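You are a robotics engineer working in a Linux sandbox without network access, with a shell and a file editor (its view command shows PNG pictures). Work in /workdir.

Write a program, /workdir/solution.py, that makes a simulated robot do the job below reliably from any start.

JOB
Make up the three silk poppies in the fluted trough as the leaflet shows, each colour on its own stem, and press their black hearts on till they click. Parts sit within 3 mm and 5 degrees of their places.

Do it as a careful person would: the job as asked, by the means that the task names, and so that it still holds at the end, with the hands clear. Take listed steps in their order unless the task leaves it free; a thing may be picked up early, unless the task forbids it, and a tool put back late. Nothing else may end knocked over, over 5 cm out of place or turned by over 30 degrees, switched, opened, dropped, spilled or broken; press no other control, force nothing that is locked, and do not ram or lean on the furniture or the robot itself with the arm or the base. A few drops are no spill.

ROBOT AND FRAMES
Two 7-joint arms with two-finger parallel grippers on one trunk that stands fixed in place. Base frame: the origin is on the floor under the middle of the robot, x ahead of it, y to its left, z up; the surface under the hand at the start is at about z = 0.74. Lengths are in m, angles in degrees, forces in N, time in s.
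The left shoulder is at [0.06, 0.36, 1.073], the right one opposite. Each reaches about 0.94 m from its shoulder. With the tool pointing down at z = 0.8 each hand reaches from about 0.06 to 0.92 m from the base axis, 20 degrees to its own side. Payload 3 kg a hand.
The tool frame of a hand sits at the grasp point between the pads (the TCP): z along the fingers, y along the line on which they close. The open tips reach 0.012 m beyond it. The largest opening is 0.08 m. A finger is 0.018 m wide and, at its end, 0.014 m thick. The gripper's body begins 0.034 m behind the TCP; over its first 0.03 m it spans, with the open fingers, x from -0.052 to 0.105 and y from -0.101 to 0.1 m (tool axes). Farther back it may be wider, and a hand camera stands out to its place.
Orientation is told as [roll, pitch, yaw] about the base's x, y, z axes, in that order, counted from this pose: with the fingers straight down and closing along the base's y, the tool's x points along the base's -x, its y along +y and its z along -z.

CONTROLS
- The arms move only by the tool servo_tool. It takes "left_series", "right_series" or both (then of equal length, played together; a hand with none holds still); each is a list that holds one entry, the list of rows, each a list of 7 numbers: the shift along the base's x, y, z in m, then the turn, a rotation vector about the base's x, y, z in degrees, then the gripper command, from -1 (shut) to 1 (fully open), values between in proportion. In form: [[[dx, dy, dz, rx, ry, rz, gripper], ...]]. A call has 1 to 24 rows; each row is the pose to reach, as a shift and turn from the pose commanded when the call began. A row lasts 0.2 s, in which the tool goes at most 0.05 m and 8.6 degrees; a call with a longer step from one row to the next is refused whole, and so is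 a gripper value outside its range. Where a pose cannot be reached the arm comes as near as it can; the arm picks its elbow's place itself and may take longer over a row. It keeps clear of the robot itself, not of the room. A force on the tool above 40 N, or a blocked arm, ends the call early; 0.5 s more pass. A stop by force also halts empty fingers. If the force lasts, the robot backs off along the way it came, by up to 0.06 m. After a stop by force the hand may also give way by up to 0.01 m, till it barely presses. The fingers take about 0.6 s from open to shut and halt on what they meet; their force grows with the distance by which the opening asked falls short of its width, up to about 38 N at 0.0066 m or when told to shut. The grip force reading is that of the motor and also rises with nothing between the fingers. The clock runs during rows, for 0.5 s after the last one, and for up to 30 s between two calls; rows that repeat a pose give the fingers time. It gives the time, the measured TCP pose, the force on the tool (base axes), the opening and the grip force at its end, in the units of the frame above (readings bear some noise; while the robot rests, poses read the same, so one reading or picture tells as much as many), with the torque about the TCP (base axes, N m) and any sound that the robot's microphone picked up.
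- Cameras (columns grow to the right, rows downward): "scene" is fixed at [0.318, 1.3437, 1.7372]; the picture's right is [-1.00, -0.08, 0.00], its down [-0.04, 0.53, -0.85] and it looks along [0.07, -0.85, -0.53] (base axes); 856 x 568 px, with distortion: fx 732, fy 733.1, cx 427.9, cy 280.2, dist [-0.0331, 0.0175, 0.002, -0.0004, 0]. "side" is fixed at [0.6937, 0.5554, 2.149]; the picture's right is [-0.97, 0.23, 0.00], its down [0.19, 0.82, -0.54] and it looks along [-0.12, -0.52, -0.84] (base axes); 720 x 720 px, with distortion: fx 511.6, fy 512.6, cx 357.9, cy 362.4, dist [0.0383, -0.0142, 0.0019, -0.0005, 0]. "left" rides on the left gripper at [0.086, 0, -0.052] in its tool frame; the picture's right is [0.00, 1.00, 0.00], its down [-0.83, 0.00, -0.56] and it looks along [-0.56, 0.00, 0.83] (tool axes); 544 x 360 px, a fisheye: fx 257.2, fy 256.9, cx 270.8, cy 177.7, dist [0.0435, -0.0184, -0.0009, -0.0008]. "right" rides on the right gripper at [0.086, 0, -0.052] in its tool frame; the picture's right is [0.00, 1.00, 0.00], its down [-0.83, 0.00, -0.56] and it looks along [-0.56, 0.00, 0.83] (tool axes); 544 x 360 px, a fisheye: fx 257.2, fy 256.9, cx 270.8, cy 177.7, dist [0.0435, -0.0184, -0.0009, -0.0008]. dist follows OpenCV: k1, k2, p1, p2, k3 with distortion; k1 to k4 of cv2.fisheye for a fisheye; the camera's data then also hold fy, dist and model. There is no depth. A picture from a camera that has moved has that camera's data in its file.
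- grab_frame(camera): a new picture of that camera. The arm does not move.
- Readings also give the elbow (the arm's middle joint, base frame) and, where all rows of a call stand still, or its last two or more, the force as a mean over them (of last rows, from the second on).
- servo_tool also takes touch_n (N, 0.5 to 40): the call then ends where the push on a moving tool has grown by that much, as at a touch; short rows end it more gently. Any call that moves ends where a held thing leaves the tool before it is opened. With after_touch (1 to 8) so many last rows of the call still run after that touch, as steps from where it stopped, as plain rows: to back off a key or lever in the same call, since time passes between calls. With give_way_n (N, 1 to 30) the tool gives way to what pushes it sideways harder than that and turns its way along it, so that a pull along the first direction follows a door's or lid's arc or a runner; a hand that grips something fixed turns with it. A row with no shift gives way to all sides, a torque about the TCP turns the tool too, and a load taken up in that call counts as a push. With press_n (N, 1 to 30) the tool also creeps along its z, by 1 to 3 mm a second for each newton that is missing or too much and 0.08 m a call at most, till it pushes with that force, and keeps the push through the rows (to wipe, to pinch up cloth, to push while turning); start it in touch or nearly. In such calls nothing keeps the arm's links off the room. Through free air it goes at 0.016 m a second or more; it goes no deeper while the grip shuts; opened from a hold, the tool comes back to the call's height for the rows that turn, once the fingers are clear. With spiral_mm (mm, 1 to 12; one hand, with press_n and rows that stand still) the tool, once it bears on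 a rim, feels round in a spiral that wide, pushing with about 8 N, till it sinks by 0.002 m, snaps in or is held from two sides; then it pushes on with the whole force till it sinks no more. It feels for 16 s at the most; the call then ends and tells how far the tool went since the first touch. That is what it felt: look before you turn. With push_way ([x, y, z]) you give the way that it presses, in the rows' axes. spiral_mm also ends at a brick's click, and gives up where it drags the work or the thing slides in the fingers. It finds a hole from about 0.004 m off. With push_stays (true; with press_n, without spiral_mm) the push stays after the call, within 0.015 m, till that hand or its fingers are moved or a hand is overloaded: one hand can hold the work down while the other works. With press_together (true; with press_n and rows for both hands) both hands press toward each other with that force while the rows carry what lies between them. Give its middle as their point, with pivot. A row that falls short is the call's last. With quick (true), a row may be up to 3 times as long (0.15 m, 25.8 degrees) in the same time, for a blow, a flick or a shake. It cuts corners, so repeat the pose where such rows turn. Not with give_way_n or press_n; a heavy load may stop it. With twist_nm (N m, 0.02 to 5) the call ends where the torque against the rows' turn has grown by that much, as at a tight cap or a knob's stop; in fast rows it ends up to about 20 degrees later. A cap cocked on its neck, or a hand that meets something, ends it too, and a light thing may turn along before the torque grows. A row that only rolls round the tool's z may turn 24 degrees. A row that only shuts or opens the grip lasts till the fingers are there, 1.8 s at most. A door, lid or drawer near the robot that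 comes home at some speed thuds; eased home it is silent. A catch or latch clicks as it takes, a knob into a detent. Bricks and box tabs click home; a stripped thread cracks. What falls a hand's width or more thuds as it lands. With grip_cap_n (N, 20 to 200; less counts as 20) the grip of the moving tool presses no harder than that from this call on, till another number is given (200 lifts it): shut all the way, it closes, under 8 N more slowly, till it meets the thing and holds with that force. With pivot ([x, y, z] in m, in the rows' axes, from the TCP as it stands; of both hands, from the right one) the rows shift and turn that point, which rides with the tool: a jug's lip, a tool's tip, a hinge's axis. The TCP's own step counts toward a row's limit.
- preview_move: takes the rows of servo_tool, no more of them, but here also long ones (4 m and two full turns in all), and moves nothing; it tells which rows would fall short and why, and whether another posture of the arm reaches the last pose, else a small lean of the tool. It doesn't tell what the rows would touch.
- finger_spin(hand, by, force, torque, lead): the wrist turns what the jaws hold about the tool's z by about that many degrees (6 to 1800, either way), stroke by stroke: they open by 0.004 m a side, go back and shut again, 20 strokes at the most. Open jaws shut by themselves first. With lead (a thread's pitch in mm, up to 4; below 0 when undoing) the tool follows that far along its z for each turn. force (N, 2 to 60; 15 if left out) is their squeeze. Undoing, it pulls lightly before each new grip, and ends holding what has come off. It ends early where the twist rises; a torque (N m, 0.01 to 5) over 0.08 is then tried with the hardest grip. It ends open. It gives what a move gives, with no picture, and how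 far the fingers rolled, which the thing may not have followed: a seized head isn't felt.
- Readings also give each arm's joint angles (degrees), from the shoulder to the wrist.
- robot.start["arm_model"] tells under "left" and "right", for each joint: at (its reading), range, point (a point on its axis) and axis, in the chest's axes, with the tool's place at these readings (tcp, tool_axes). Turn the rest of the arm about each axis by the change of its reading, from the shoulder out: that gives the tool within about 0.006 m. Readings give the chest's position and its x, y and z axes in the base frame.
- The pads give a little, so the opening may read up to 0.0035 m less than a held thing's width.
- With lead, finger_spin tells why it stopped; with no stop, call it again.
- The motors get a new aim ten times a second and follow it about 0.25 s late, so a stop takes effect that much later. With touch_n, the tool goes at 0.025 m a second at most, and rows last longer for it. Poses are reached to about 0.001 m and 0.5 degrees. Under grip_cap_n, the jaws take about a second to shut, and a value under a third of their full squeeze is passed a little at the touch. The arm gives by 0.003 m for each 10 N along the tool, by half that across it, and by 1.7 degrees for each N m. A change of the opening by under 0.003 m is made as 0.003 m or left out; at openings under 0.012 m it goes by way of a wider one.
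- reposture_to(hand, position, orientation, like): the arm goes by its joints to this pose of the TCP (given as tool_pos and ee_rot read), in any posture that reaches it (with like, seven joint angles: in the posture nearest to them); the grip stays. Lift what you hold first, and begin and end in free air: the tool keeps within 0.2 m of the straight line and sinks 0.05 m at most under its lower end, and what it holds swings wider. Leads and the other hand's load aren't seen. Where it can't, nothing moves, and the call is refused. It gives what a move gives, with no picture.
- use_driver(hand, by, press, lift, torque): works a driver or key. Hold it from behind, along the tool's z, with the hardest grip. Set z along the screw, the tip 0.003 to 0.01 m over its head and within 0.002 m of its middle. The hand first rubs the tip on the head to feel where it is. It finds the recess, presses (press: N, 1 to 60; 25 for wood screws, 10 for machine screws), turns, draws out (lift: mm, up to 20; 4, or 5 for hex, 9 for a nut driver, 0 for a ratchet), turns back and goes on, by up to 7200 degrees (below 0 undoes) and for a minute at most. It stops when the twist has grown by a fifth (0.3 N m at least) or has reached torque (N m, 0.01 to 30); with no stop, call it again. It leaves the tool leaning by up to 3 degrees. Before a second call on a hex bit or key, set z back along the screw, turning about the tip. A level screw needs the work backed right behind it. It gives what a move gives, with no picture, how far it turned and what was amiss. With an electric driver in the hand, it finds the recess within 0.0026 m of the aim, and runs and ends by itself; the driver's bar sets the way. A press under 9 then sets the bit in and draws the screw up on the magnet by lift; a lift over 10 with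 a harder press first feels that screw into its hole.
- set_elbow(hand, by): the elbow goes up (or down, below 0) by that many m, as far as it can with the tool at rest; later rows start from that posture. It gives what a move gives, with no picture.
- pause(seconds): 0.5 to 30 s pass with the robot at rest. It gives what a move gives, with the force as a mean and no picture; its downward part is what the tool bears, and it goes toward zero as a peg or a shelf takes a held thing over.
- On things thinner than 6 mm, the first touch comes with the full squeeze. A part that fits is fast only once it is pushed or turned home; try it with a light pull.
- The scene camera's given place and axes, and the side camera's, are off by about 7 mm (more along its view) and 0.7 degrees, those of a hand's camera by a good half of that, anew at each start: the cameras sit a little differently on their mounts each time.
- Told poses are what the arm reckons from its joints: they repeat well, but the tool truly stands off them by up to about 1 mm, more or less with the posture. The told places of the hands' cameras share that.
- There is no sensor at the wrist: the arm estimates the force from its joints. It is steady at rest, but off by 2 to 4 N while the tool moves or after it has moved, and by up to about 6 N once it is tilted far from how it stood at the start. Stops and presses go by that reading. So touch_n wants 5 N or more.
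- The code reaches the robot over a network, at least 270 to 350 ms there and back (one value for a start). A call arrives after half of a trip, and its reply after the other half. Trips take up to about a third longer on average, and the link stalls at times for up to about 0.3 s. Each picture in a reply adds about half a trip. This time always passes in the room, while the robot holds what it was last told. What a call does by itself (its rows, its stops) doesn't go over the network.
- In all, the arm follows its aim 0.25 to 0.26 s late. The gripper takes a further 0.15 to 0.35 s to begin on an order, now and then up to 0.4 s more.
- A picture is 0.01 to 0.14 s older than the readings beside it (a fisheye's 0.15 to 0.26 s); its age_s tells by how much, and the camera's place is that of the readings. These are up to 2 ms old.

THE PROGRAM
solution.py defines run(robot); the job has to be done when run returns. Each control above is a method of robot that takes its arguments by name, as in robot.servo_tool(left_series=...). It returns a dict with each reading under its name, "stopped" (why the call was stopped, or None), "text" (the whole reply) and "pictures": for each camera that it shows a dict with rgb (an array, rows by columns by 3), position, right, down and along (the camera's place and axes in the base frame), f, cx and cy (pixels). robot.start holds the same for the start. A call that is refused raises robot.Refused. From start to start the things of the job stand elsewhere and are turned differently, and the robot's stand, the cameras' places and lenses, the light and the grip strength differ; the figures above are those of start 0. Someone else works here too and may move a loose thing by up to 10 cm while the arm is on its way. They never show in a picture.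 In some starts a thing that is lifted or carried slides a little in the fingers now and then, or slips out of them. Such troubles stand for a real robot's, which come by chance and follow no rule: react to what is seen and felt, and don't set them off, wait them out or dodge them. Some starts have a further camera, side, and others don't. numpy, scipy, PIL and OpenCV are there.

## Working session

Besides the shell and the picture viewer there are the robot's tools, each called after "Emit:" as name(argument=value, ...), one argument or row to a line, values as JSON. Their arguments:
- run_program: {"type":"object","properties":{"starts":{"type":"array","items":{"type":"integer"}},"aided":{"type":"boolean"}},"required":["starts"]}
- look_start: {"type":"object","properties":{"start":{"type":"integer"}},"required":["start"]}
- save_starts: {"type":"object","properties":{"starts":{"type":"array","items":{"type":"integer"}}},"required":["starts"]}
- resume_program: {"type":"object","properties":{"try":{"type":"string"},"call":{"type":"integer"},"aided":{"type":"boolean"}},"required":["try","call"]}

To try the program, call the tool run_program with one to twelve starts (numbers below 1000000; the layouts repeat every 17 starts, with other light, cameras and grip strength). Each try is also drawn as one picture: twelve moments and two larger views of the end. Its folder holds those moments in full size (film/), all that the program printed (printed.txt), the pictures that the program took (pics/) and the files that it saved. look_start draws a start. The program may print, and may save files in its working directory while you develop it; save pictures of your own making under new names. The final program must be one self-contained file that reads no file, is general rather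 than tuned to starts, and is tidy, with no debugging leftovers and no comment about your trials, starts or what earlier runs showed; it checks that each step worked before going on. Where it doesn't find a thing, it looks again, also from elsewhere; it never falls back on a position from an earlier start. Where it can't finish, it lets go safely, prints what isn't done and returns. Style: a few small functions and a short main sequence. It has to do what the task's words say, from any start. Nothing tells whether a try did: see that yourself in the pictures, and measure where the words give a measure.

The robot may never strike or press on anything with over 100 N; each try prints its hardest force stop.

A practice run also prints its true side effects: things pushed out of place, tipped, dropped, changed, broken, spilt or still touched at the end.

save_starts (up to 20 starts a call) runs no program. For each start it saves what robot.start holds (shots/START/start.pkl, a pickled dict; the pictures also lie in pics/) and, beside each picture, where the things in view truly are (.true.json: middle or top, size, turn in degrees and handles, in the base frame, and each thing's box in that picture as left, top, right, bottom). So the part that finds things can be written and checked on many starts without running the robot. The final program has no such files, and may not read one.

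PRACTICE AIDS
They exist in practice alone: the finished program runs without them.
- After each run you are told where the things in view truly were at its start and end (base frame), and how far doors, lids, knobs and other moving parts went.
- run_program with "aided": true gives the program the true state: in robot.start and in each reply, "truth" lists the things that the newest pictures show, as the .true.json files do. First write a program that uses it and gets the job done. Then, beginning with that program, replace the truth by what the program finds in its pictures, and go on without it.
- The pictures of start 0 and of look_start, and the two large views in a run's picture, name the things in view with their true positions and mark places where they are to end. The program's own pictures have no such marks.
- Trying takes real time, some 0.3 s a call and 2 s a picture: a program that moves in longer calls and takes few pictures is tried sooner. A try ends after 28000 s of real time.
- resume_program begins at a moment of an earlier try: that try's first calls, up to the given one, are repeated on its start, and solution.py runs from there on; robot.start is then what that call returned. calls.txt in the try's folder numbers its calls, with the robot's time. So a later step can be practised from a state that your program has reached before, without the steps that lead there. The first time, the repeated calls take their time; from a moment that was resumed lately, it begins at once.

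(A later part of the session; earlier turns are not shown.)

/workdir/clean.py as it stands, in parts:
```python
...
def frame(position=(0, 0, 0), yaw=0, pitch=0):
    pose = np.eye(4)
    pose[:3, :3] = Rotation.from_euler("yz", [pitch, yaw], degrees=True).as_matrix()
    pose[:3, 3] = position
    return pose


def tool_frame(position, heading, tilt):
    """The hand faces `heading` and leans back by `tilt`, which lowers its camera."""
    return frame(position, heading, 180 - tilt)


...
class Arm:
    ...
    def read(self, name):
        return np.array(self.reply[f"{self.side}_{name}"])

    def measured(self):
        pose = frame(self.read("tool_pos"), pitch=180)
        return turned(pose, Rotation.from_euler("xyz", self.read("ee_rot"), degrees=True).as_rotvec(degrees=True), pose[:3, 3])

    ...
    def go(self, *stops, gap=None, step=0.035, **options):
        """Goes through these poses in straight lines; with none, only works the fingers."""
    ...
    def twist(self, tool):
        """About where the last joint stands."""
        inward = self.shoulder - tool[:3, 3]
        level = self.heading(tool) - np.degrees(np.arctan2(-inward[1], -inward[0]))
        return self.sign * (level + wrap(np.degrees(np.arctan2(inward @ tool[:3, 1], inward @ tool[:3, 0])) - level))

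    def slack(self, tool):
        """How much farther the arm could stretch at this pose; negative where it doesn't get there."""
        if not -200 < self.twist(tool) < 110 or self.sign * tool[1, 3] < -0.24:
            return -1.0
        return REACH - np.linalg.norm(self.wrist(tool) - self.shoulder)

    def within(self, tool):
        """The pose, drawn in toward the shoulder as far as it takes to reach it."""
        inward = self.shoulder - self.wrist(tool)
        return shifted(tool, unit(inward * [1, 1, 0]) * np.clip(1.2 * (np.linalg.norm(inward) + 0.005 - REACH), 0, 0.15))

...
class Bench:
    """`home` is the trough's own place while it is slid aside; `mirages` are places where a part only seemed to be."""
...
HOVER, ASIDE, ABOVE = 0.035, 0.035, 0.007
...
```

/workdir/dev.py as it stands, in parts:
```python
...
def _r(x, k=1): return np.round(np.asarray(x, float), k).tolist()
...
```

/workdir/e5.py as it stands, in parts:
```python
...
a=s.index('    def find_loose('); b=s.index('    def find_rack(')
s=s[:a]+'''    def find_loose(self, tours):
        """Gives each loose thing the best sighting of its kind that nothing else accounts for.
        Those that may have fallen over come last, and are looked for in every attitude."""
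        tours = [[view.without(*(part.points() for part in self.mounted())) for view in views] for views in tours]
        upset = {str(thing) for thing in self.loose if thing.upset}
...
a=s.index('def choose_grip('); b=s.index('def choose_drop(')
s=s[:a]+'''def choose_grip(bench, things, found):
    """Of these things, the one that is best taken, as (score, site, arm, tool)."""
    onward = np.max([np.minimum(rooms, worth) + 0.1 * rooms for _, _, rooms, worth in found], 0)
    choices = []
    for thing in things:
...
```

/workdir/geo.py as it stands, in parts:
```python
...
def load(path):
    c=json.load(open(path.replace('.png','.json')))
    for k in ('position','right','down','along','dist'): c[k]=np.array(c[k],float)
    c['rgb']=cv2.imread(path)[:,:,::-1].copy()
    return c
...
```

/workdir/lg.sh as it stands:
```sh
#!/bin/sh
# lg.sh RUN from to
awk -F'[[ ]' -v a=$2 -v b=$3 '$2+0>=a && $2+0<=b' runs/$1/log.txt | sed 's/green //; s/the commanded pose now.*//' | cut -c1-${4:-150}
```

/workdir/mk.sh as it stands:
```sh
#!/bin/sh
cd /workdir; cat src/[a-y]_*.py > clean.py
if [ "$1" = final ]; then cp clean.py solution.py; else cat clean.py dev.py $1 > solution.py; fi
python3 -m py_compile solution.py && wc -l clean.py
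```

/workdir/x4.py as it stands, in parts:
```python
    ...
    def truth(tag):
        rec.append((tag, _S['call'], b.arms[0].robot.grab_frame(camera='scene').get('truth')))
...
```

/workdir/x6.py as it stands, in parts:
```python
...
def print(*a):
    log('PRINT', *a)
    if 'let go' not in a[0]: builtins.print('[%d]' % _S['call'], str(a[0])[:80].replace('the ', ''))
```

Emit:
run_program(
  starts=[370,371,372,373,374,375,376,377,378,379,380,381],
)

```text
start 370: the program ran to its end; ended at 1984 s after 1006 calls; force stops 0; side effects: none; picture: runs/047_start370/film.png
truly, at the start (base frame, m): fluted trough middle [0.757, -0.04, 0.767], turned -94.0 degrees; short stem middle [0.86, 0.198, 0.812], turned -90.0 degrees; leaf pair middle [0.843, 0.087, 0.748], turned -93.0 degrees; flower calyx middle [0.648, 0.153, 0.744], turned -62.0 degrees; wide petal ring middle [0.798, -0.306, 0.748], turned -85.0 degrees; small petal cup middle [0.714, -0.462, 0.751], turned -108.0 degrees; long stem middle [0.86, 0.299, 0.842], turned -90.0 degrees; leaf pair middle [0.796, 0.186, 0.748], turned -34.0 degrees; flower calyx middle [0.614, 0.223, 0.744], turned -43.0 degrees; wide petal ring middle [0.897, -0.447, 0.748], turned -58.0 degrees; small petal cup middle [0.652, -0.214, 0.751], turned -21.0 degrees; medium stem middle [0.86, 0.247, 0.827], turned -90.0 degrees; leaf pair middle [0.838, 0.369, 0.748], turned 4.0 degrees; flower calyx middle [0.678, 0.258, 0.744], turned -31.0 degrees; wide petal ring middle [0.802, -0.227, 0.748], turned -7.0 degrees; small petal cup middle [0.761, -0.377, 0.751], turned 18.0 degrees
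truly, at the end (base frame, m): fluted trough middle [0.631, -0.222, 0.767], turned -87.0 degrees; short stem middle [0.627, -0.137, 0.826], turned -113.0 degrees; leaf pair middle [0.627, -0.137, 0.83], turned 118.0 degrees; flower calyx middle [0.633, -0.31, 0.901], turned -8.0 degrees; wide petal ring middle [0.626, -0.137, 0.884], turned 128.0 degrees; small petal cup middle [0.626, -0.137, 0.892], turned -124.0 degrees; long stem middle [0.629, -0.223, 0.856], turned -98.0 degrees; leaf pair middle [0.635, -0.309, 0.842], turned -59.0 degrees; flower calyx middle [0.627, -0.137, 0.871], turned -66.0 degrees; wide petal ring middle [0.626, -0.225, 0.944], turned -16.0 degrees; small petal cup middle [0.626, -0.225, 0.952], turned 24.0 degrees; medium stem middle [0.634, -0.308, 0.841], turned -151.0 degrees; leaf pair middle [0.629, -0.224, 0.854], turned -64.0 degrees; flower calyx middle [0.626, -0.225, 0.931], turned -57.0 degrees; wide petal ring middle [0.632, -0.31, 0.914], turned -86.0 degrees; small petal cup middle [0.632, -0.31, 0.922], turned 22.0 degrees
[178] the leaves of the red poppy: the trough was in the way and has been slid aside
[377] the calyx of the red poppy: the green calyx is not where it was
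[429] the ring of the blue poppy: the blue ring is not where it was
[449] the ring of the blue poppy: the blue ring is not where it was
[474] the ring of the blue poppy: the trough was in the way and has been slid aside
[631] the cup of the cream poppy: the left arm fell short
[651] the cup of the cream poppy: the left arm fell short
[653] the cup of the cream poppy: the left arm fell short
[808] the heart of the red poppy: the left arm stopped: stopped in row 16 (left hand): the held thing left the tool; the commanded pose is now the measured 
[821] the heart of the red poppy: the left hand has no room where it should go
[844] the heart of the red poppy: the trough was in the way and has been slid aside
[870] the heart of the red poppy: the trough was in the way and has been slid aside
[891] the heart of the red poppy: the black heart is not where it seemed to be
[919] the heart of the red poppy: the trough was in the way and has been slid aside
[941] the heart of the red poppy: the black heart is not where it seemed to be
[962] the heart of the red poppy: the black heart is not where it seemed to be
[987] the heart of the red poppy: the trough was in the way and has been slid aside
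[987] Not done: the heart of the red poppy.
[987] Not done: the steps that come after it.
calls 1006 sim 1983.9 real 2581 me lo sh le le(-0.7,0) SLIDE leX le(0.7,0) ca T3 ca T-4 ca(-1.2,0) SLIDE ri(-1.2,0) ri(1.2,0) ri cu SLIDE cu cu he he SLIDE SLIDE SLIDE SLIDE

start 371: the program ran to its end; ended at 1908 s after 1095 calls; force stops 0; side effects: none; picture: runs/047_start371/film.png
truly, at the start (base frame, m): fluted trough middle [0.727, -0.051, 0.767], turned -102.0 degrees; short stem middle [0.86, 0.198, 0.812], turned -90.0 degrees; leaf pair middle [0.862, 0.083, 0.748], turned -40.0 degrees; flower calyx middle [0.604, 0.075, 0.744], turned -36.0 degrees; wide petal ring middle [0.767, -0.321, 0.748], turned -65.0 degrees; small petal cup middle [0.572, -0.418, 0.751], turned -70.0 degrees; long stem middle [0.86, 0.299, 0.842], turned -90.0 degrees; leaf pair middle [0.744, 0.205, 0.748], turned -48.0 degrees; flower calyx middle [0.787, 0.108, 0.744], turned -30.0 degrees; wide petal ring middle [0.749, -0.447, 0.748], turned 0.0 degrees; small petal cup middle [0.604, -0.194, 0.751], turned -16.0 degrees; medium stem middle [0.86, 0.247, 0.827], turned -90.0 degrees; leaf pair middle [0.779, 0.283, 0.748], turned 3.0 degrees; flower calyx middle [0.682, 0.304, 0.744], turned -5.0 degrees; wide petal ring middle [0.856, -0.151, 0.748], turned -7.0 degrees; small petal cup middle [0.78, -0.218, 0.751], turned -2.0 degrees
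truly, at the end (base frame, m): fluted trough middle [0.726, -0.053, 0.767], turned -101.0 degrees; short stem middle [0.742, 0.031, 0.826], turned -126.0 degrees; leaf pair middle [0.742, 0.031, 0.83], turned -79.0 degrees; flower calyx middle [0.726, -0.053, 0.931], turned -30.0 degrees; wide petal ring middle [0.742, 0.03, 0.884], turned -174.0 degrees; small petal cup middle [0.742, 0.03, 0.892], turned -142.0 degrees; long stem middle [0.726, -0.053, 0.856], turned -115.0 degrees; leaf pair middle [0.726, -0.053, 0.854], turned -77.0 degrees; flower calyx middle [0.742, 0.03, 0.871], turned 21.0 degrees; wide petal ring middle [0.726, -0.053, 0.944], turned 42.0 degrees; small petal cup middle [0.726, -0.053, 0.952], turned 7.0 degrees; medium stem middle [0.71, -0.136, 0.841], turned -163.0 degrees; leaf pair middle [0.709, -0.136, 0.842], turned -76.0 degrees; flower calyx middle [0.709, -0.136, 0.901], turned -69.0 degrees; wide petal ring middle [0.71, -0.136, 0.914], turned -29.0 degrees; small petal cup middle [0.709, -0.136, 0.922], turned -64.0 degrees
[6] looking over the bench: the left arm fell short
[321] the leaves of the blue poppy: the green leaves does not go in
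[346] the leaves of the blue poppy: the left arm fell short
[498] the calyx of the cream poppy: the left arm fell short
[564] the ring of the blue poppy: the trough was in the way and has been slid aside
[987] finishing the cream poppy: the left arm fell short
calls 1095 sim 1908.1 real 2397 me lo shX shX shX sh(-0.6,-1) leX leX _ le(-0.7,0) le le(0.7,0) ca ca ca SLIDE ri ri ri cu cu cu he heX he(-2.4,0) T-5 he SLIDE L1 CLICK L0 L1 CLICK L1 L1 CLICK L1 L1 L1 L0

start 372: the program ran to its end; ended at 1596 s after 930 calls; force stops 0; side effects: none; picture: runs/047_start372/film.png
truly, at the start (base frame, m): fluted trough middle [0.736, -0.034, 0.767], turned -77.0 degrees; short stem middle [0.86, 0.198, 0.812], turned -90.0 degrees; leaf pair middle [0.755, 0.148, 0.748], turned -63.0 degrees; flower calyx middle [0.592, 0.079, 0.744], turned -50.0 degrees; wide petal ring middle [0.81, -0.314, 0.748], turned -86.0 degrees; small petal cup middle [0.782, -0.45, 0.751], turned -76.0 degrees; long stem middle [0.86, 0.299, 0.842], turned -90.0 degrees; leaf pair middle [0.771, 0.249, 0.748], turned -24.0 degrees; flower calyx middle [0.668, 0.141, 0.744], turned -8.0 degrees; wide petal ring middle [0.875, -0.449, 0.748], turned -51.0 degrees; small petal cup middle [0.601, -0.228, 0.751], turned -35.0 degrees; medium stem middle [0.86, 0.247, 0.827], turned -90.0 degrees; leaf pair middle [0.76, 0.315, 0.748], turned -26.0 degrees; flower calyx middle [0.635, 0.3, 0.744], turned 4.0 degrees; wide petal ring middle [0.791, -0.234, 0.748], turned 14.0 degrees; small petal cup middle [0.682, -0.326, 0.751], turned 1.0 degrees
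truly, at the end (base frame, m): fluted trough middle [0.736, -0.034, 0.767], turned -77.0 degrees; short stem middle [0.716, 0.048, 0.826], turned -108.0 degrees; leaf pair middle [0.716, 0.048, 0.83], turned -52.0 degrees; flower calyx middle [0.755, -0.117, 0.901], turned -43.0 degrees; wide petal ring middle [0.716, 0.048, 0.884], turned -147.0 degrees; small petal cup middle [0.717, 0.048, 0.892], turned -113.0 degrees; long stem middle [0.735, -0.034, 0.856], turned -104.0 degrees; leaf pair middle [0.735, -0.034, 0.854], turned -52.0 degrees; flower calyx middle [0.717, 0.048, 0.871], turned 6.0 degrees; wide petal ring middle [0.735, -0.034, 0.944], turned -151.0 degrees; small petal cup middle [0.735, -0.035, 0.952], turned -42.0 degrees; medium stem middle [0.755, -0.117, 0.841], turned 171.0 degrees; leaf pair middle [0.754, -0.117, 0.842], turned -52.0 degrees; flower calyx middle [0.735, -0.035, 0.931], turned -6.0 degrees; wide petal ring middle [0.755, -0.117, 0.914], turned -4.0 degrees; small petal cup middle [0.754, -0.117, 0.922], turned 104.0 degrees
[481] the ring of the cream poppy: the cream ring is not where it was
calls 930 sim 1596.3 real 2049 meX meX me(1.2,0) lo sh le leX le(-1.1,0.6) le(0.4,0.6) ca T7 ca T-6 ca ri ri(1.2,0) ri cu cu cu he he heX he L2 CLICK L1 L1 CLICK L1 L1 CLICK L1 L1 L0 L1

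start 373: the program ran to its end; ended at 1642 s after 906 calls; force stops 0; side effects: none; picture: runs/047_start373/film.png
truly, at the start (base frame, m): fluted trough middle [0.743, -0.048, 0.767], turned -86.0 degrees; short stem middle [0.86, 0.198, 0.812], turned -90.0 degrees; leaf pair middle [0.651, 0.064, 0.748], turned -74.0 degrees; flower calyx middle [0.675, 0.19, 0.744], turned -40.0 degrees; wide petal ring middle [0.88, -0.234, 0.748], turned -57.0 degrees; small petal cup middle [0.706, -0.401, 0.751], turned -66.0 degrees; long stem middle [0.86, 0.299, 0.842], turned -90.0 degrees; leaf pair middle [0.631, 0.253, 0.748], turned -57.0 degrees; flower calyx middle [0.795, 0.206, 0.744], turned -54.0 degrees; wide petal ring middle [0.788, -0.349, 0.748], turned -32.0 degrees; small petal cup middle [0.653, -0.21, 0.751], turned -12.0 degrees; medium stem middle [0.86, 0.247, 0.827], turned -90.0 degrees; leaf pair middle [0.776, 0.371, 0.748], turned -7.0 degrees; flower calyx middle [0.719, 0.178, 0.744], turned -27.0 degrees; wide petal ring middle [0.846, -0.146, 0.748], turned -12.0 degrees; small petal cup middle [0.75, -0.269, 0.751], turned 5.0 degrees
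truly, at the end (base frame, m): fluted trough middle [0.743, -0.05, 0.767], turned -86.0 degrees; short stem middle [0.737, 0.035, 0.826], turned -110.0 degrees; leaf pair middle [0.737, 0.035, 0.83], turned -61.0 degrees; flower calyx middle [0.737, 0.035, 0.871], turned 46.0 degrees; wide petal ring middle [0.737, 0.035, 0.884], turned -157.0 degrees; small petal cup middle [0.737, 0.035, 0.892], turned -121.0 degrees; long stem middle [0.743, -0.05, 0.856], turned -115.0 degrees; leaf pair middle [0.743, -0.05, 0.854], turned -60.0 degrees; flower calyx middle [0.743, -0.05, 0.931], turned -104.0 degrees; wide petal ring middle [0.743, -0.05, 0.944], turned -13.0 degrees; small petal cup middle [0.743, -0.05, 0.952], turned 25.0 degrees; medium stem middle [0.75, -0.135, 0.841], turned -168.0 degrees; leaf pair middle [0.75, -0.135, 0.842], turned -61.0 degrees; flower calyx middle [0.75, -0.134, 0.901], turned -36.0 degrees; wide petal ring middle [0.75, -0.135, 0.914], turned -13.0 degrees; small petal cup middle [0.75, -0.135, 0.922], turned 96.0 degrees
[401] the ring of the blue poppy: the trough was in the way and has been slid aside
calls 906 sim 1641.3 real 2193 me loX lo(-1.2,0) sh le leX le(1.1,0.6) le ca(-1.2,0) ca ca SLIDE ri ri _ ri cu cu _ cu he(1.2,0) he he SLIDE L2 CLICK L1 L6 CLICK L2 L1 CLICK L0 L1 L1 L1

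start 374: the program ran to its end; ended at 1920 s after 1118 calls; force stops 0; side effects: none; picture: runs/047_start374/film.png
truly, at the start (base frame, m): fluted trough middle [0.754, -0.054, 0.767], turned -71.0 degrees; short stem middle [0.86, 0.198, 0.812], turned -90.0 degrees; leaf pair middle [0.802, 0.16, 0.748], turned -65.0 degrees; flower calyx middle [0.645, 0.033, 0.744], turned -36.0 degrees; wide petal ring middle [0.875, -0.28, 0.748], turned -72.0 degrees; small petal cup middle [0.784, -0.439, 0.751], turned -49.0 degrees; long stem middle [0.86, 0.299, 0.842], turned -90.0 degrees; leaf pair middle [0.784, 0.252, 0.748], turned -49.0 degrees; flower calyx middle [0.642, 0.237, 0.744], turned -45.0 degrees; wide petal ring middle [0.774, -0.328, 0.748], turned -58.0 degrees; small petal cup middle [0.626, -0.242, 0.751], turned -56.0 degrees; medium stem middle [0.86, 0.247, 0.827], turned -90.0 degrees; leaf pair middle [0.851, 0.37, 0.748], turned 28.0 degrees; flower calyx middle [0.686, 0.237, 0.744], turned -30.0 degrees; wide petal ring middle [0.882, -0.156, 0.748], turned -39.0 degrees; small petal cup middle [0.582, -0.315, 0.751], turned -9.0 degrees
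truly, at the end (base frame, m): fluted trough middle [0.755, -0.055, 0.767], turned -70.0 degrees; short stem middle [0.726, 0.025, 0.826], turned -97.0 degrees; leaf pair middle [0.755, -0.055, 0.854], turned -45.0 degrees; flower calyx middle [0.784, -0.135, 0.901], turned -22.0 degrees; wide petal ring middle [0.726, 0.024, 0.884], turned -142.0 degrees; small petal cup middle [0.726, 0.024, 0.892], turned -105.0 degrees; long stem middle [0.755, -0.055, 0.856], turned -114.0 degrees; leaf pair middle [0.784, -0.135, 0.842], turned -46.0 degrees; flower calyx middle [0.755, -0.055, 0.931], turned -70.0 degrees; wide petal ring middle [0.755, -0.055, 0.944], turned -69.0 degrees; small petal cup middle [0.755, -0.055, 0.952], turned -35.0 degrees; medium stem middle [0.784, -0.135, 0.841], turned 178.0 degrees; leaf pair middle [0.726, 0.025, 0.83], turned -45.0 degrees; flower calyx middle [0.726, 0.025, 0.871], turned -37.0 degrees; wide petal ring middle [0.784, -0.135, 0.914], turned -68.0 degrees; small petal cup middle [0.784, -0.135, 0.922], turned 112.0 degrees
[561] the ring of the blue poppy: the trough was in the way and has been slid aside
[586] the ring of the blue poppy: the right hand has no clear way
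[587] the ring of the blue poppy: the right hand has no clear way
calls 1118 sim 1920.4 real 2417 me lo shX shX sh(1.2,0) leX le(0.7,0) _ leX le(-1.5,0) leX le(0.7,0) T2 ca ca T8 T-2 ca(1.2,0) SLIDE _ ri ri ri cu cu _ cu he he he(-1.2,0) SLIDE L0 CLICK L0 P30 L1 P5 L1 L1 CLICK L1 L0 CLICK L1 L2 L1 L1

start 375: the program ran to its end; ended at 1438 s after 772 calls; force stops 0; side effects: none; picture: runs/047_start375/film.png
truly, at the start (base frame, m): fluted trough middle [0.799, -0.043, 0.767], turned -76.0 degrees; short stem middle [0.86, 0.198, 0.812], turned -90.0 degrees; leaf pair middle [0.776, 0.145, 0.748], turned -75.0 degrees; flower calyx middle [0.719, 0.172, 0.744], turned -102.0 degrees; wide petal ring middle [0.874, -0.225, 0.748], turned -92.0 degrees; small petal cup middle [0.607, -0.33, 0.751], turned -54.0 degrees; long stem middle [0.86, 0.299, 0.842], turned -90.0 degrees; leaf pair middle [0.8, 0.265, 0.748], turned -13.0 degrees; flower calyx middle [0.647, 0.251, 0.744], turned -2.0 degrees; wide petal ring middle [0.781, -0.43, 0.748], turned -58.0 degrees; small petal cup middle [0.673, -0.206, 0.751], turned -12.0 degrees; medium stem middle [0.86, 0.247, 0.827], turned -90.0 degrees; leaf pair middle [0.768, 0.363, 0.748], turned -12.0 degrees; flower calyx middle [0.689, 0.315, 0.744], turned 4.0 degrees; wide petal ring middle [0.797, -0.245, 0.748], turned 6.0 degrees; small petal cup middle [0.678, -0.371, 0.751], turned -5.0 degrees
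truly, at the end (base frame, m): fluted trough middle [0.697, 0.097, 0.767], turned -76.0 degrees; short stem middle [0.676, 0.18, 0.826], turned -102.0 degrees; leaf pair middle [0.676, 0.18, 0.83], turned -45.0 degrees; flower calyx middle [0.718, 0.015, 0.901], turned -112.0 degrees; wide petal ring middle [0.874, -0.225, 0.748], turned -92.0 degrees; small petal cup middle [0.607, -0.33, 0.751], turned -54.0 degrees; long stem middle [0.695, 0.099, 0.856], turned -110.0 degrees; leaf pair middle [0.694, 0.099, 0.854], turned -162.0 degrees; flower calyx middle [0.696, 0.186, 0.801], turned 46.0 degrees; wide petal ring middle [0.781, -0.43, 0.748], turned -58.0 degrees; small petal cup middle [0.673, -0.206, 0.751], turned -12.0 degrees; medium stem middle [0.718, 0.015, 0.841], turned -176.0 degrees; leaf pair middle [0.718, 0.015, 0.842], turned -49.0 degrees; flower calyx middle [0.689, 0.315, 0.744], turned 4.0 degrees; wide petal ring middle [0.797, -0.245, 0.748], turned 6.0 degrees; small petal cup middle [0.678, -0.371, 0.751], turned -5.0 degrees
[300] the leaves of the blue poppy: the green leaves does not go in
[574] the calyx of the cream poppy: it has not stayed in its place
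[596] the calyx of the cream poppy: the trough was in the way and has been slid aside
[618] the calyx of the cream poppy: the green calyx is not where it seemed to be
[639] the calyx of the cream poppy: the green calyx is not where it seemed to be
[659] the calyx of the cream poppy: the green calyx is not where it seemed to be
[685] the calyx of the cream poppy: the green calyx is not where it seemed to be
[707] the calyx of the cream poppy: the green calyx is not where it seemed to be
[729] the calyx of the cream poppy: the green calyx is not where it seemed to be
[753] the calyx of the cream poppy: the green calyx is not where it seemed to be
[753] Not done: the calyx of the cream poppy.
[753] Not done: the steps that come after it.
calls 772 sim 1438.1 real 1815 me me lo sh _ leX leX _ le(-0.4,0.6) le(-0.4,0.6) leX le(-0.7,0) _ ca ca(-1.2,0) SLIDE

start 376: the program ran to its end; ended at 290 s after 161 calls; force stops 0; side effects: none; picture: runs/047_start376/film.png
truly, at the start (base frame, m): fluted trough middle [0.777, -0.034, 0.767], turned -91.0 degrees; short stem middle [0.86, 0.198, 0.812], turned -90.0 degrees; leaf pair middle [0.8, 0.159, 0.748], turned -62.0 degrees; flower calyx middle [0.709, 0.18, 0.744], turned -92.0 degrees; wide petal ring middle [0.84, -0.313, 0.748], turned -72.0 degrees; small petal cup middle [0.672, -0.437, 0.751], turned -42.0 degrees; long stem middle [0.86, 0.299, 0.842], turned -90.0 degrees; leaf pair middle [0.745, 0.275, 0.748], turned -5.0 degrees; flower calyx middle [0.589, 0.167, 0.744], turned -13.0 degrees; wide petal ring middle [0.785, -0.446, 0.748], turned -54.0 degrees; small petal cup middle [0.622, -0.138, 0.751], turned -49.0 degrees; medium stem middle [0.86, 0.247, 0.827], turned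 -90.0 degrees; leaf pair middle [0.873, 0.38, 0.748], turned -3.0 degrees; flower calyx middle [0.811, 0.26, 0.744], turned -11.0 degrees; wide petal ring middle [0.77, -0.206, 0.748], turned -11.0 degrees; small petal cup middle [0.666, -0.284, 0.751], turned 6.0 degrees
truly, at the end (base frame, m): fluted trough middle [0.777, -0.034, 0.767], turned -91.0 degrees; short stem middle [0.661, -0.096, 0.746], turned -132.0 degrees; leaf pair middle [0.8, 0.159, 0.748], turned -62.0 degrees; flower calyx middle [0.709, 0.18, 0.744], turned -92.0 degrees; wide petal ring middle [0.84, -0.313, 0.748], turned -72.0 degrees; small petal cup middle [0.672, -0.437, 0.751], turned -42.0 degrees; long stem middle [0.776, -0.034, 0.856], turned -112.0 degrees; leaf pair middle [0.745, 0.275, 0.748], turned -5.0 degrees; flower calyx middle [0.589, 0.167, 0.744], turned -13.0 degrees; wide petal ring middle [0.785, -0.446, 0.748], turned -54.0 degrees; small petal cup middle [0.622, -0.138, 0.751], turned -49.0 degrees; medium stem middle [0.775, -0.119, 0.841], turned -175.0 degrees; leaf pair middle [0.873, 0.38, 0.748], turned -3.0 degrees; flower calyx middle [0.811, 0.26, 0.744], turned -11.0 degrees; wide petal ring middle [0.77, -0.206, 0.748], turned -11.0 degrees; small petal cup middle [0.666, -0.284, 0.751], turned 6.0 degrees
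[91] the stem of the red poppy: the left arm fell short
[93] the stem of the red poppy: the left arm fell short
[105] the stem of the red poppy: the left arm fell short
[107] the stem of the red poppy: the left arm fell short
[118] the stem of the red poppy: the left arm fell short
[120] the stem of the red poppy: the left arm fell short
[132] the stem of the red poppy: the left arm fell short
[134] the stem of the red poppy: the left arm fell short
[146] the stem of the red poppy: the left arm fell short
[146] Not done: the stem of the red poppy.
[146] Not done: the steps that come after it.
[148] taking the hands clear: the left arm fell short
calls 161 sim 290.0 real 366 me lo _

start 377: the program ran to its end; ended at 1658 s after 960 calls; force stops 0; side effects: none; picture: runs/047_start377/film.png
truly, at the start (base frame, m): fluted trough middle [0.731, -0.046, 0.767], turned -102.0 degrees; short stem middle [0.86, 0.198, 0.812], turned -90.0 degrees; leaf pair middle [0.76, 0.159, 0.748], turned -63.0 degrees; flower calyx middle [0.673, 0.182, 0.744], turned -81.0 degrees; wide petal ring middle [0.822, -0.33, 0.748], turned -73.0 degrees; small petal cup middle [0.611, -0.379, 0.751], turned -54.0 degrees; long stem middle [0.86, 0.299, 0.842], turned -90.0 degrees; leaf pair middle [0.754, 0.245, 0.748], turned -14.0 degrees; flower calyx middle [0.628, 0.179, 0.744], turned 0.0 degrees; wide petal ring middle [0.84, -0.448, 0.748], turned -62.0 degrees; small petal cup middle [0.608, -0.112, 0.751], turned -4.0 degrees; medium stem middle [0.86, 0.247, 0.827], turned -90.0 degrees; leaf pair middle [0.657, 0.348, 0.748], turned 5.0 degrees; flower calyx middle [0.773, 0.302, 0.744], turned -15.0 degrees; wide petal ring middle [0.78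, -0.239, 0.748], turned -34.0 degrees; small petal cup middle [0.659, -0.304, 0.751], turned 34.0 degrees
truly, at the end (base frame, m): fluted trough middle [0.731, -0.046, 0.767], turned -102.0 degrees; short stem middle [0.748, 0.037, 0.826], turned -122.0 degrees; leaf pair middle [0.748, 0.037, 0.83], turned -75.0 degrees; flower calyx middle [0.748, 0.037, 0.871], turned -67.0 degrees; wide petal ring middle [0.748, 0.037, 0.884], turned -173.0 degrees; small petal cup middle [0.748, 0.037, 0.892], turned -137.0 degrees; long stem middle [0.732, -0.046, 0.856], turned -111.0 degrees; leaf pair middle [0.732, -0.046, 0.854], turned -76.0 degrees; flower calyx middle [0.732, -0.046, 0.931], turned 8.0 degrees; wide petal ring middle [0.732, -0.046, 0.944], turned -30.0 degrees; small petal cup middle [0.731, -0.046, 0.952], turned 9.0 degrees; medium stem middle [0.714, -0.129, 0.841], turned 171.0 degrees; leaf pair middle [0.714, -0.129, 0.842], turned -77.0 degrees; flower calyx middle [0.714, -0.129, 0.901], turned -82.0 degrees; wide petal ring middle [0.714, -0.129, 0.914], turned -30.0 degrees; small petal cup middle [0.714, -0.129, 0.922], turned 79.0 degrees
[116] the leaves of the blue poppy: the left arm stopped: stopped in row 3 (left hand): the held thing left the tool; the commanded pose is now the measured
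[118] the leaves of the blue poppy: the green leaves has left the fingers
[157] the leaves of the blue poppy: the green leaves is not where it was
calls 960 sim 1658.2 real 2181 me lo sh E0 E0 E0 le le(-0.7,0) leX le(-1.5,0) ca T3 ca T3 ca(1.2,0) ri ri ri(1.2,0) cu E0 cu cu he he he L2 CLICK L1 L8 CLICK L4 CLICK L5 CLICK L1 L0 CLICK L0 L2 L0 L1

start 378: the program ran to its end; ended at 1527 s after 993 calls; force stops 0; side effects: none; picture: runs/047_start378/film.png
truly, at the start (base frame, m): fluted trough middle [0.767, -0.054, 0.767], turned -68.0 degrees; short stem middle [0.86, 0.198, 0.812], turned -90.0 degrees; leaf pair middle [0.781, 0.148, 0.748], turned -86.0 degrees; flower calyx middle [0.694, 0.153, 0.744], turned -97.0 degrees; wide petal ring middle [0.854, -0.303, 0.748], turned -90.0 degrees; small petal cup middle [0.676, -0.389, 0.751], turned -99.0 degrees; long stem middle [0.86, 0.299, 0.842], turned -90.0 degrees; leaf pair middle [0.798, 0.226, 0.748], turned -30.0 degrees; flower calyx middle [0.822, 0.103, 0.744], turned -9.0 degrees; wide petal ring middle [0.879, -0.433, 0.748], turned -61.0 degrees; small petal cup middle [0.626, -0.226, 0.751], turned -38.0 degrees; medium stem middle [0.86, 0.247, 0.827], turned -90.0 degrees; leaf pair middle [0.726, 0.377, 0.748], turned 4.0 degrees; flower calyx middle [0.8, 0.278, 0.744], turned -5.0 degrees; wide petal ring middle [0.759, -0.27, 0.748], turned -10.0 degrees; small petal cup middle [0.592, -0.326, 0.751], turned 14.0 degrees
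truly, at the end (base frame, m): fluted trough middle [0.767, -0.054, 0.767], turned -68.0 degrees; short stem middle [0.735, 0.025, 0.826], turned -102.0 degrees; leaf pair middle [0.767, -0.054, 0.854], turned -42.0 degrees; flower calyx middle [0.767, -0.054, 0.931], turned -96.0 degrees; wide petal ring middle [0.735, 0.024, 0.884], turned -140.0 degrees; small petal cup middle [0.735, 0.024, 0.892], turned -102.0 degrees; long stem middle [0.767, -0.054, 0.856], turned -116.0 degrees; leaf pair middle [0.735, 0.025, 0.83], turned -44.0 degrees; flower calyx middle [0.735, 0.024, 0.871], turned 50.0 degrees; wide petal ring middle [0.767, -0.054, 0.944], turned -68.0 degrees; small petal cup middle [0.767, -0.054, 0.952], turned -32.0 degrees; medium stem middle [0.799, -0.133, 0.841], turned 166.0 degrees; leaf pair middle [0.799, -0.133, 0.842], turned 135.0 degrees; flower calyx middle [0.799, -0.133, 0.901], turned -33.0 degrees; wide petal ring middle [0.799, -0.133, 0.914], turned -67.0 degrees; small petal cup middle [0.799, -0.133, 0.922], turned 114.0 degrees
calls 993 sim 1527.1 real 2009 me me lo shX shX sh(1.2,0) le(-0.7,0) leX le(-1.5,0) leX le(-1.5,0) ca ca(-1.2,0) ca(-1.2,0) ri ri ri cu(-1.2,0) cu(-1.2,0) cuX cu(2.4,0) he he he L1 CLICK L0 L1 CLICK L1 L1 CLICK L1 L1 L1 L2

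start 379: the program ran to its end; ended at 1618 s after 913 calls; force stops 0; side effects: none; picture: runs/047_start379/film.png
truly, at the start (base frame, m): fluted trough middle [0.721, -0.039, 0.767], turned -87.0 degrees; short stem middle [0.86, 0.198, 0.812], turned -90.0 degrees; leaf pair middle [0.808, 0.081, 0.748], turned -69.0 degrees; flower calyx middle [0.655, 0.184, 0.744], turned -92.0 degrees; wide petal ring middle [0.815, -0.313, 0.748], turned -75.0 degrees; small petal cup middle [0.692, -0.405, 0.751], turned -89.0 degrees; long stem middle [0.86, 0.299, 0.842], turned -90.0 degrees; leaf pair middle [0.785, 0.22, 0.748], turned -17.0 degrees; flower calyx middle [0.569, 0.168, 0.744], turned -19.0 degrees; wide petal ring middle [0.853, -0.422, 0.748], turned -19.0 degrees; small petal cup middle [0.584, -0.208, 0.751], turned -48.0 degrees; medium stem middle [0.86, 0.247, 0.827], turned -90.0 degrees; leaf pair middle [0.785, 0.352, 0.748], turned 25.0 degrees; flower calyx middle [0.648, 0.274, 0.744], turned -30.0 degrees; wide petal ring middle [0.874, -0.193, 0.748], turned 27.0 degrees; small petal cup middle [0.699, -0.346, 0.751], turned -15.0 degrees
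truly, at the end (base frame, m): fluted trough middle [0.716, -0.04, 0.767], turned -87.0 degrees; short stem middle [0.712, 0.045, 0.826], turned -114.0 degrees; leaf pair middle [0.711, 0.045, 0.83], turned -61.0 degrees; flower calyx middle [0.721, -0.125, 0.901], turned -109.0 degrees; wide petal ring middle [0.712, 0.044, 0.884], turned 129.0 degrees; small petal cup middle [0.712, 0.044, 0.892], turned -122.0 degrees; long stem middle [0.717, -0.04, 0.856], turned -116.0 degrees; leaf pair middle [0.722, -0.125, 0.842], turned -61.0 degrees; flower calyx middle [0.717, -0.041, 0.931], turned 3.0 degrees; wide petal ring middle [0.717, -0.041, 0.944], turned 56.0 degrees; small petal cup middle [0.717, -0.04, 0.952], turned -50.0 degrees; medium stem middle [0.721, -0.125, 0.841], turned -162.0 degrees; leaf pair middle [0.716, -0.04, 0.854], turned -63.0 degrees; flower calyx middle [0.712, 0.044, 0.871], turned -94.0 degrees; wide petal ring middle [0.721, -0.125, 0.914], turned 57.0 degrees; small petal cup middle [0.721, -0.125, 0.922], turned -51.0 degrees
[181] the leaves of the red poppy: the trough was in the way and has been slid aside
[356] the ring of the blue poppy: the trough was in the way and has been slid aside
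[524] the cup of the cream poppy: the cream cup is not where it was
calls 913 sim 1617.9 real 2043 me lo sh le le(0.7,0) SLIDE le T4 ca ca T-3 ca SLIDE ri riX ri(1.2,0) ri cu(-1.2,0) cu(1.2,0) cu T6 he(-1.2,0) he he SLIDE L1 CLICK L1 L3 CLICK L3 CLICK L1 L2 CLICK L2 L0 L1 L1

start 380: the program ran to its end; ended at 1363 s after 818 calls; force stops 0; side effects: none; picture: runs/047_start380/film.png
truly, at the start (base frame, m): fluted trough middle [0.782, -0.044, 0.767], turned -91.0 degrees; short stem middle [0.86, 0.198, 0.812], turned -90.0 degrees; leaf pair middle [0.794, 0.134, 0.748], turned -91.0 degrees; flower calyx middle [0.714, 0.056, 0.744], turned -87.0 degrees; wide petal ring middle [0.829, -0.309, 0.748], turned -79.0 degrees; small petal cup middle [0.609, -0.425, 0.751], turned -86.0 degrees; long stem middle [0.86, 0.299, 0.842], turned -90.0 degrees; leaf pair middle [0.804, 0.249, 0.748], turned -64.0 degrees; flower calyx middle [0.715, 0.231, 0.744], turned -60.0 degrees; wide petal ring middle [0.897, -0.43, 0.748], turned -33.0 degrees; small petal cup middle [0.615, -0.184, 0.751], turned -51.0 degrees; medium stem middle [0.86, 0.247, 0.827], turned -90.0 degrees; leaf pair middle [0.787, 0.397, 0.748], turned 4.0 degrees; flower calyx middle [0.594, 0.176, 0.744], turned -10.0 degrees; wide petal ring middle [0.811, -0.212, 0.748], turned -3.0 degrees; small petal cup middle [0.653, -0.262, 0.751], turned -13.0 degrees
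truly, at the end (base frame, m): fluted trough middle [0.782, -0.044, 0.767], turned -91.0 degrees; short stem middle [0.783, 0.041, 0.826], turned -114.0 degrees; leaf pair middle [0.781, -0.043, 0.854], turned -66.0 degrees; flower calyx middle [0.783, 0.041, 0.871], turned -104.0 degrees; wide petal ring middle [0.783, 0.041, 0.884], turned -91.0 degrees; small petal cup middle [0.783, 0.041, 0.892], turned -128.0 degrees; long stem middle [0.782, -0.043, 0.856], turned -110.0 degrees; leaf pair middle [0.783, 0.042, 0.83], turned 114.0 degrees; flower calyx middle [0.782, -0.044, 0.931], turned -40.0 degrees; wide petal ring middle [0.782, -0.044, 0.944], turned 53.0 degrees; small petal cup middle [0.782, -0.044, 0.952], turned -55.0 degrees; medium stem middle [0.781, -0.129, 0.841], turned -178.0 degrees; leaf pair middle [0.781, -0.129, 0.842], turned -67.0 degrees; flower calyx middle [0.78, -0.129, 0.901], turned -30.0 degrees; wide petal ring middle [0.781, -0.128, 0.914], turned -19.0 degrees; small petal cup middle [0.781, -0.129, 0.922], turned 89.0 degrees
calls 818 sim 1363.2 real 1746 me loX lo(-1.2,0) sh leX le(0.7,0) le(0.7,0) _ le ca ca ca ri ri ri cu cu cu he he he L2 CLICK L0 L0 CLICK L2 L1 CLICK L1 L0 L1 L1

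start 381: the program ran to its end; ended at 1598 s after 882 calls; force stops 0; side effects: none; picture: runs/047_start381/film.png
truly, at the start (base frame, m): fluted trough middle [0.742, -0.038, 0.767], turned -111.0 degrees; short stem middle [0.86, 0.198, 0.812], turned -90.0 degrees; leaf pair middle [0.783, 0.144, 0.748], turned -83.0 degrees; flower calyx middle [0.613, 0.05, 0.744], turned -59.0 degrees; wide petal ring middle [0.872, -0.288, 0.748], turned -55.0 degrees; small petal cup middle [0.722, -0.438, 0.751], turned -86.0 degrees; long stem middle [0.86, 0.299, 0.842], turned -90.0 degrees; leaf pair middle [0.761, 0.216, 0.748], turned 0.0 degrees; flower calyx middle [0.693, 0.157, 0.744], turned -48.0 degrees; wide petal ring middle [0.756, -0.318, 0.748], turned -48.0 degrees; small petal cup middle [0.662, -0.232, 0.751], turned -29.0 degrees; medium stem middle [0.86, 0.247, 0.827], turned -90.0 degrees; leaf pair middle [0.734, 0.396, 0.748], turned 18.0 degrees; flower calyx middle [0.747, 0.31, 0.744], turned 21.0 degrees; wide petal ring middle [0.779, -0.227, 0.748], turned -3.0 degrees; small petal cup middle [0.574, -0.331, 0.751], turned 6.0 degrees
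truly, at the end (base frame, m): fluted trough middle [0.742, -0.038, 0.767], turned -111.0 degrees; short stem middle [0.772, 0.041, 0.826], turned -134.0 degrees; leaf pair middle [0.741, -0.037, 0.854], turned -87.0 degrees; flower calyx middle [0.742, -0.038, 0.931], turned -61.0 degrees; wide petal ring middle [0.772, 0.041, 0.884], turned -111.0 degrees; small petal cup middle [0.772, 0.041, 0.892], turned -2.0 degrees; long stem middle [0.741, -0.038, 0.856], turned -119.0 degrees; leaf pair middle [0.772, 0.041, 0.83], turned -86.0 degrees; flower calyx middle [0.772, 0.041, 0.871], turned -82.0 degrees; wide petal ring middle [0.742, -0.038, 0.944], turned 34.0 degrees; small petal cup middle [0.741, -0.038, 0.952], turned -75.0 degrees; medium stem middle [0.711, -0.117, 0.841], turned -165.0 degrees; leaf pair middle [0.711, -0.117, 0.842], turned -83.0 degrees; flower calyx middle [0.712, -0.117, 0.901], turned -55.0 degrees; wide petal ring middle [0.712, -0.117, 0.914], turned -39.0 degrees; small petal cup middle [0.712, -0.117, 0.922], turned 69.0 degrees
[539] the cup of the red poppy: the right arm stopped: stopped in row 7 (right hand): the held thing left the tool; the commanded pose is now the measured o
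[541] the cup of the red poppy: the red cup has left the fingers
calls 882 sim 1597.5 real 2044 me lo sh le le(-0.7,0) leX le(-0.7,0) ca ca ca(-1.2,0) ri ri _ ri cu(1.2,0) cu E1 _ E0 cu he he he L2 CLICK L1 L7 CLICK L1 L1 CLICK L2 L2 L0 L1
```

```bash
cd /workdir; ./lg.sh 047_start376 70 110 200; ./lg.sh 047_start371 0 12 200; sed -n 1,12p runs/047_start371/calls.txt | cut -c1-250; sed -n 80,96p runs/047_start376/calls.txt | cut -c1-250; ls runs/047_start376
```

```text
[75 133s]   SEAT long stem dz -0.6 share 0.76 True yaw err 0.2
[75 133s] PICK short stem left [859.7, 197.6, 743.7] y0.0 l0.3 h-12 t15 room 24 score 30.1
[81 142s]   locate short stem 3 [860.0, 197.7, 743.5] y-0.0 l0.2 d [0.2, 0.1, -0.2] share 0.70
[85 148s]   grip short stem 1 [0.4, -0.5, -106.3] rot[-0.3, -0.2, 12.0] d [0.4, -0.0, -0.1] share 0.79 gap 6.1 sag -0.6
[86 150s]  DROP [778.8, 50.4, 758.0] y-24.0 l0.0 h-36 t15 room 24
[91 158s] PRINT the stem of the red poppy: the left arm fell short
[93 162s] PRINT the stem of the red poppy: the left arm fell short
[99 170s] SURVEY trough [777.1, -34.6, 740.0] y-91.2 l0.0 | short stem [860.0, 197.7, 744.0] y-0.0 l0.2; green leaves [872.8, 379.7, 739.6] y-3.2 l0.0; green leaves [799.9, 158.3, 739.7] y118.8 l0.0; 
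[99 170s]  DROP [778.8, 50.4, 758.0] y-24.0 l0.0 h-36 t15 room 24
[105 182s] PRINT the stem of the red poppy: the left arm fell short
[107 188s] PRINT the stem of the red poppy: the left arm fell short
[6 11s] PRINT looking over the bench: the left arm fell short
1 2.1 s servo_tool
2 5.0 s servo_tool
3 5.3 s grab_frame
4 8.2 s servo_tool
5 8.5 s grab_frame
6 10.6 s servo_tool
7 13.5 s servo_tool
8 13.8 s grab_frame
9 15.9 s servo_tool
10 16.3 s grab_frame
11 18.3 s servo_tool
12 18.7 s grab_frame
80 142.2 s servo_tool
81 142.5 s grab_frame
82 144.1 s servo_tool
83 146.2 s servo_tool
84 147.8 s servo_tool
85 148.2 s grab_frame
86 150.0 s servo_tool
87 153.1 s servo_tool
88 153.5 s grab_frame
89 155.3 s servo_tool
90 155.7 s grab_frame
91 157.5 s servo_tool
92 159.2 s servo_tool
93 162.3 s servo_tool
94 165.4 s servo_tool
95 165.8 s grab_frame
96 167.9 s servo_tool
calls.txt
film
film.png
fits.pkl
log.txt
pics
printed.txt
solution.py
truth.pkl
```

```bash
cd /workdir && diff bak/src_ctx10a/e_arm.py src/e_arm.py; cat mkres.py; cat x7.py; cat runs/047_start376/pics/*088*.json | head -40; ls runs/047_start376/pics | tail -5
```

```text
75c75,80
<         """Left to itself the elbow sinks to one side, move by move."""
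---
>         """Left to itself the elbow sinks to one side, move by move; at full stretch it may even snap through."""
>         joints = self.read("joint angles").tolist()
>         if joints[3] < 20:
>             self.reply = self.robot.reposture_to(hand=self.side, position=self.read("tool_pos").tolist(),
>                                                  orientation=self.read("ee_rot").tolist(), like=[*joints[:3], 90, *joints[4:]])
>             self.pose = self.measured()
125c130
<         return shifted(tool, unit(inward * [1, 1, 0]) * np.clip(1.2 * (np.linalg.norm(inward) + 0.002 - REACH), 0, 0.15))
---
>         return shifted(tool, unit(inward * [1, 1, 0]) * np.clip(1.2 * (np.linalg.norm(inward) + 0.005 - REACH), 0, 0.15))
import sys,pickle,base64,os
run,call=sys.argv[1],int(sys.argv[2]); n=int(sys.argv[3]) if len(sys.argv)>3 else 1
T,S=pickle.load(open(f'/workdir/runs/{run}/truth.pkl','rb')); c=max(k for k in S if k<=call); s=S[c]
import numpy as np
def L(x): return x.tolist() if isinstance(x,np.ndarray) else {k:L(v) for k,v in x.items()} if isinstance(x,dict) else [L(v) for v in x] if isinstance(x,(list,tuple)) else bool(x) if isinstance(x,np.bool_) else x
open('xr.py','w').write('''
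def _run(robot):
    robot.start.setdefault('chest position', %r); s = %r
    b = Bench(robot)
    def th(x):
        t = Thing(x[0], x[1], None if x[2] is None else np.array(x[2])); t.shape = [SHAPES[x[0]], *FALLEN.get(x[0], []), *(f.righted for f in FALLEN.get(x[0], []))][x[3]]; t.upset = x[4]; return t
    b.trough, b.rack, b.leaflet = map(th, s['large']); b.parts = list(map(th, s['loose'])); b.mirages = [np.array(m) for m in s['mirages']]
    for f, p in zip(b.flowers, s['flowers']): f.parts = list(map(th, p)); b.parts += f.parts
    for a, (m, w, h) in zip(b.arms, s['arms']): a.mount, a.white = np.array(m), np.array(w)
    b.mishap = True; todo = [(st, f) for st, f in itertools.product(STEPS, b.flowers) if not f.has(st)]
    for st, f in todo[:%d]:
        if not persist(b, f"the {st} of the {f}", mount, f, st): break
    persist(b, 'clear', withdraw)
'''%(s.get('chest',[0,0,1.0728]),L(s),n))
os.system('./mk.sh xr.py'); print('resume at',c,open(f'runs/{run}/calls.txt').readlines()[c-1])
def _run(robot):
    robot.start.setdefault('chest position', [0, 0, 1.0728])
    b = Bench(robot); a = b.arms[0]; a.gap = float(a.read('finger_gap'))
    def show(tag):
        builtins.print(tag, _r(1000 * a.measured()[:3, 3]), _r(a.read('ee_rot')), a.read('joint angles').tolist(), 'slack %.4f' % a.slack(a.measured()))
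    show('start'); a.go(shifted(a.pose, UP * 0.055), step=0.015); show('rise')
    p = a.pose
    for h in (1.0, 1.04, 1.08):
        a.go(a.within(shifted(p, UP * (h - p[2, 3])))); show(h); a.go(p); show('back')
    a.pose = a.measured()
    for k in range(3):
        if a.read('joint angles')[3] > 27: a.go(shifted(a.pose, (0.012, -0.006, 0))); a.pose = a.measured(); show('out'); a.go(shifted(a.pose, (-0.02, 0.01, 0))); a.pose = a.measured(); show('in')
    j = a.read('joint angles'); j[3] = 90
    a.reply = robot.reposture_to(hand='left', position=a.read('tool_pos').tolist(), orientation=a.read('ee_rot').tolist(), like=j.tolist()); show('rep'); builtins.print(a.reply['time'], a.reply['text'][-200:])
    a.pose = a.measured(); a.go(rest_pose(a, 0.08)); show('rest')
183_right.png
185_right.json
185_right.png
188_left.json
188_left.pngcat: 'runs/047_start376/pics/*088*.json': No such file or directory
```

```bash
cd /workdir && cat > x7.py <<'E'
def _run(robot):
    robot.start.setdefault('chest position', [0, 0, 1.0728])
    b = Bench(robot); a = b.arms[0]; a.gap = 0
    def show(tag):
        builtins.print(tag, _r(1000 * a.measured()[:3, 3]), _r(1000*(a.measured()-a.pose)[:3,3]), _r(a.read('ee_rot')), a.read('joint angles').tolist(), a.read('elbow').tolist(), 'slack %.4f twist %.0f' % (a.slack(a.measured()), a.twist(a.measured())))
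    show('start')
    over = tool_frame((.7785,.0509,.9193), -36, 15)
    for off in ((0, ASIDE, 0), (0, -ASIDE, 0)):
        a.go(a.within(over @ frame(off))); show(off); builtins.print(a.reply['text'][:900])
        a.reply = robot.pause(seconds=0.5); show('pause')
E
./mk.sh x7.py; grep -n "start" runs/047_start376/log.txt | head -3; python3 - <<'E'
import pickle
T,S=pickle.load(open('/workdir/runs/047_start376/truth.pkl','rb'))
for k,s in S.items(): print(k,s['chest'])
E
```

```text
1546 clean.py
0 [-0.0001, 0.0, 1.0729]
92 [-0.0001, 0.0, 1.0729]
93 [-0.0001, 0.0, 1.0729]
106 [-0.0001, 0.0, 1.0729]
107 [-0.0001, 0.0, 1.0729]
119 [-0.0001, 0.0, 1.0729]
120 [-0.0001, 0.0, 1.0729]
133 [-0.0001, 0.0, 1.0729]
134 [-0.0001, 0.0, 1.0729]
147 [-0.0001, 0.0, 1.0729]
148 [-0.0001, 0.0, 1.0729]
```

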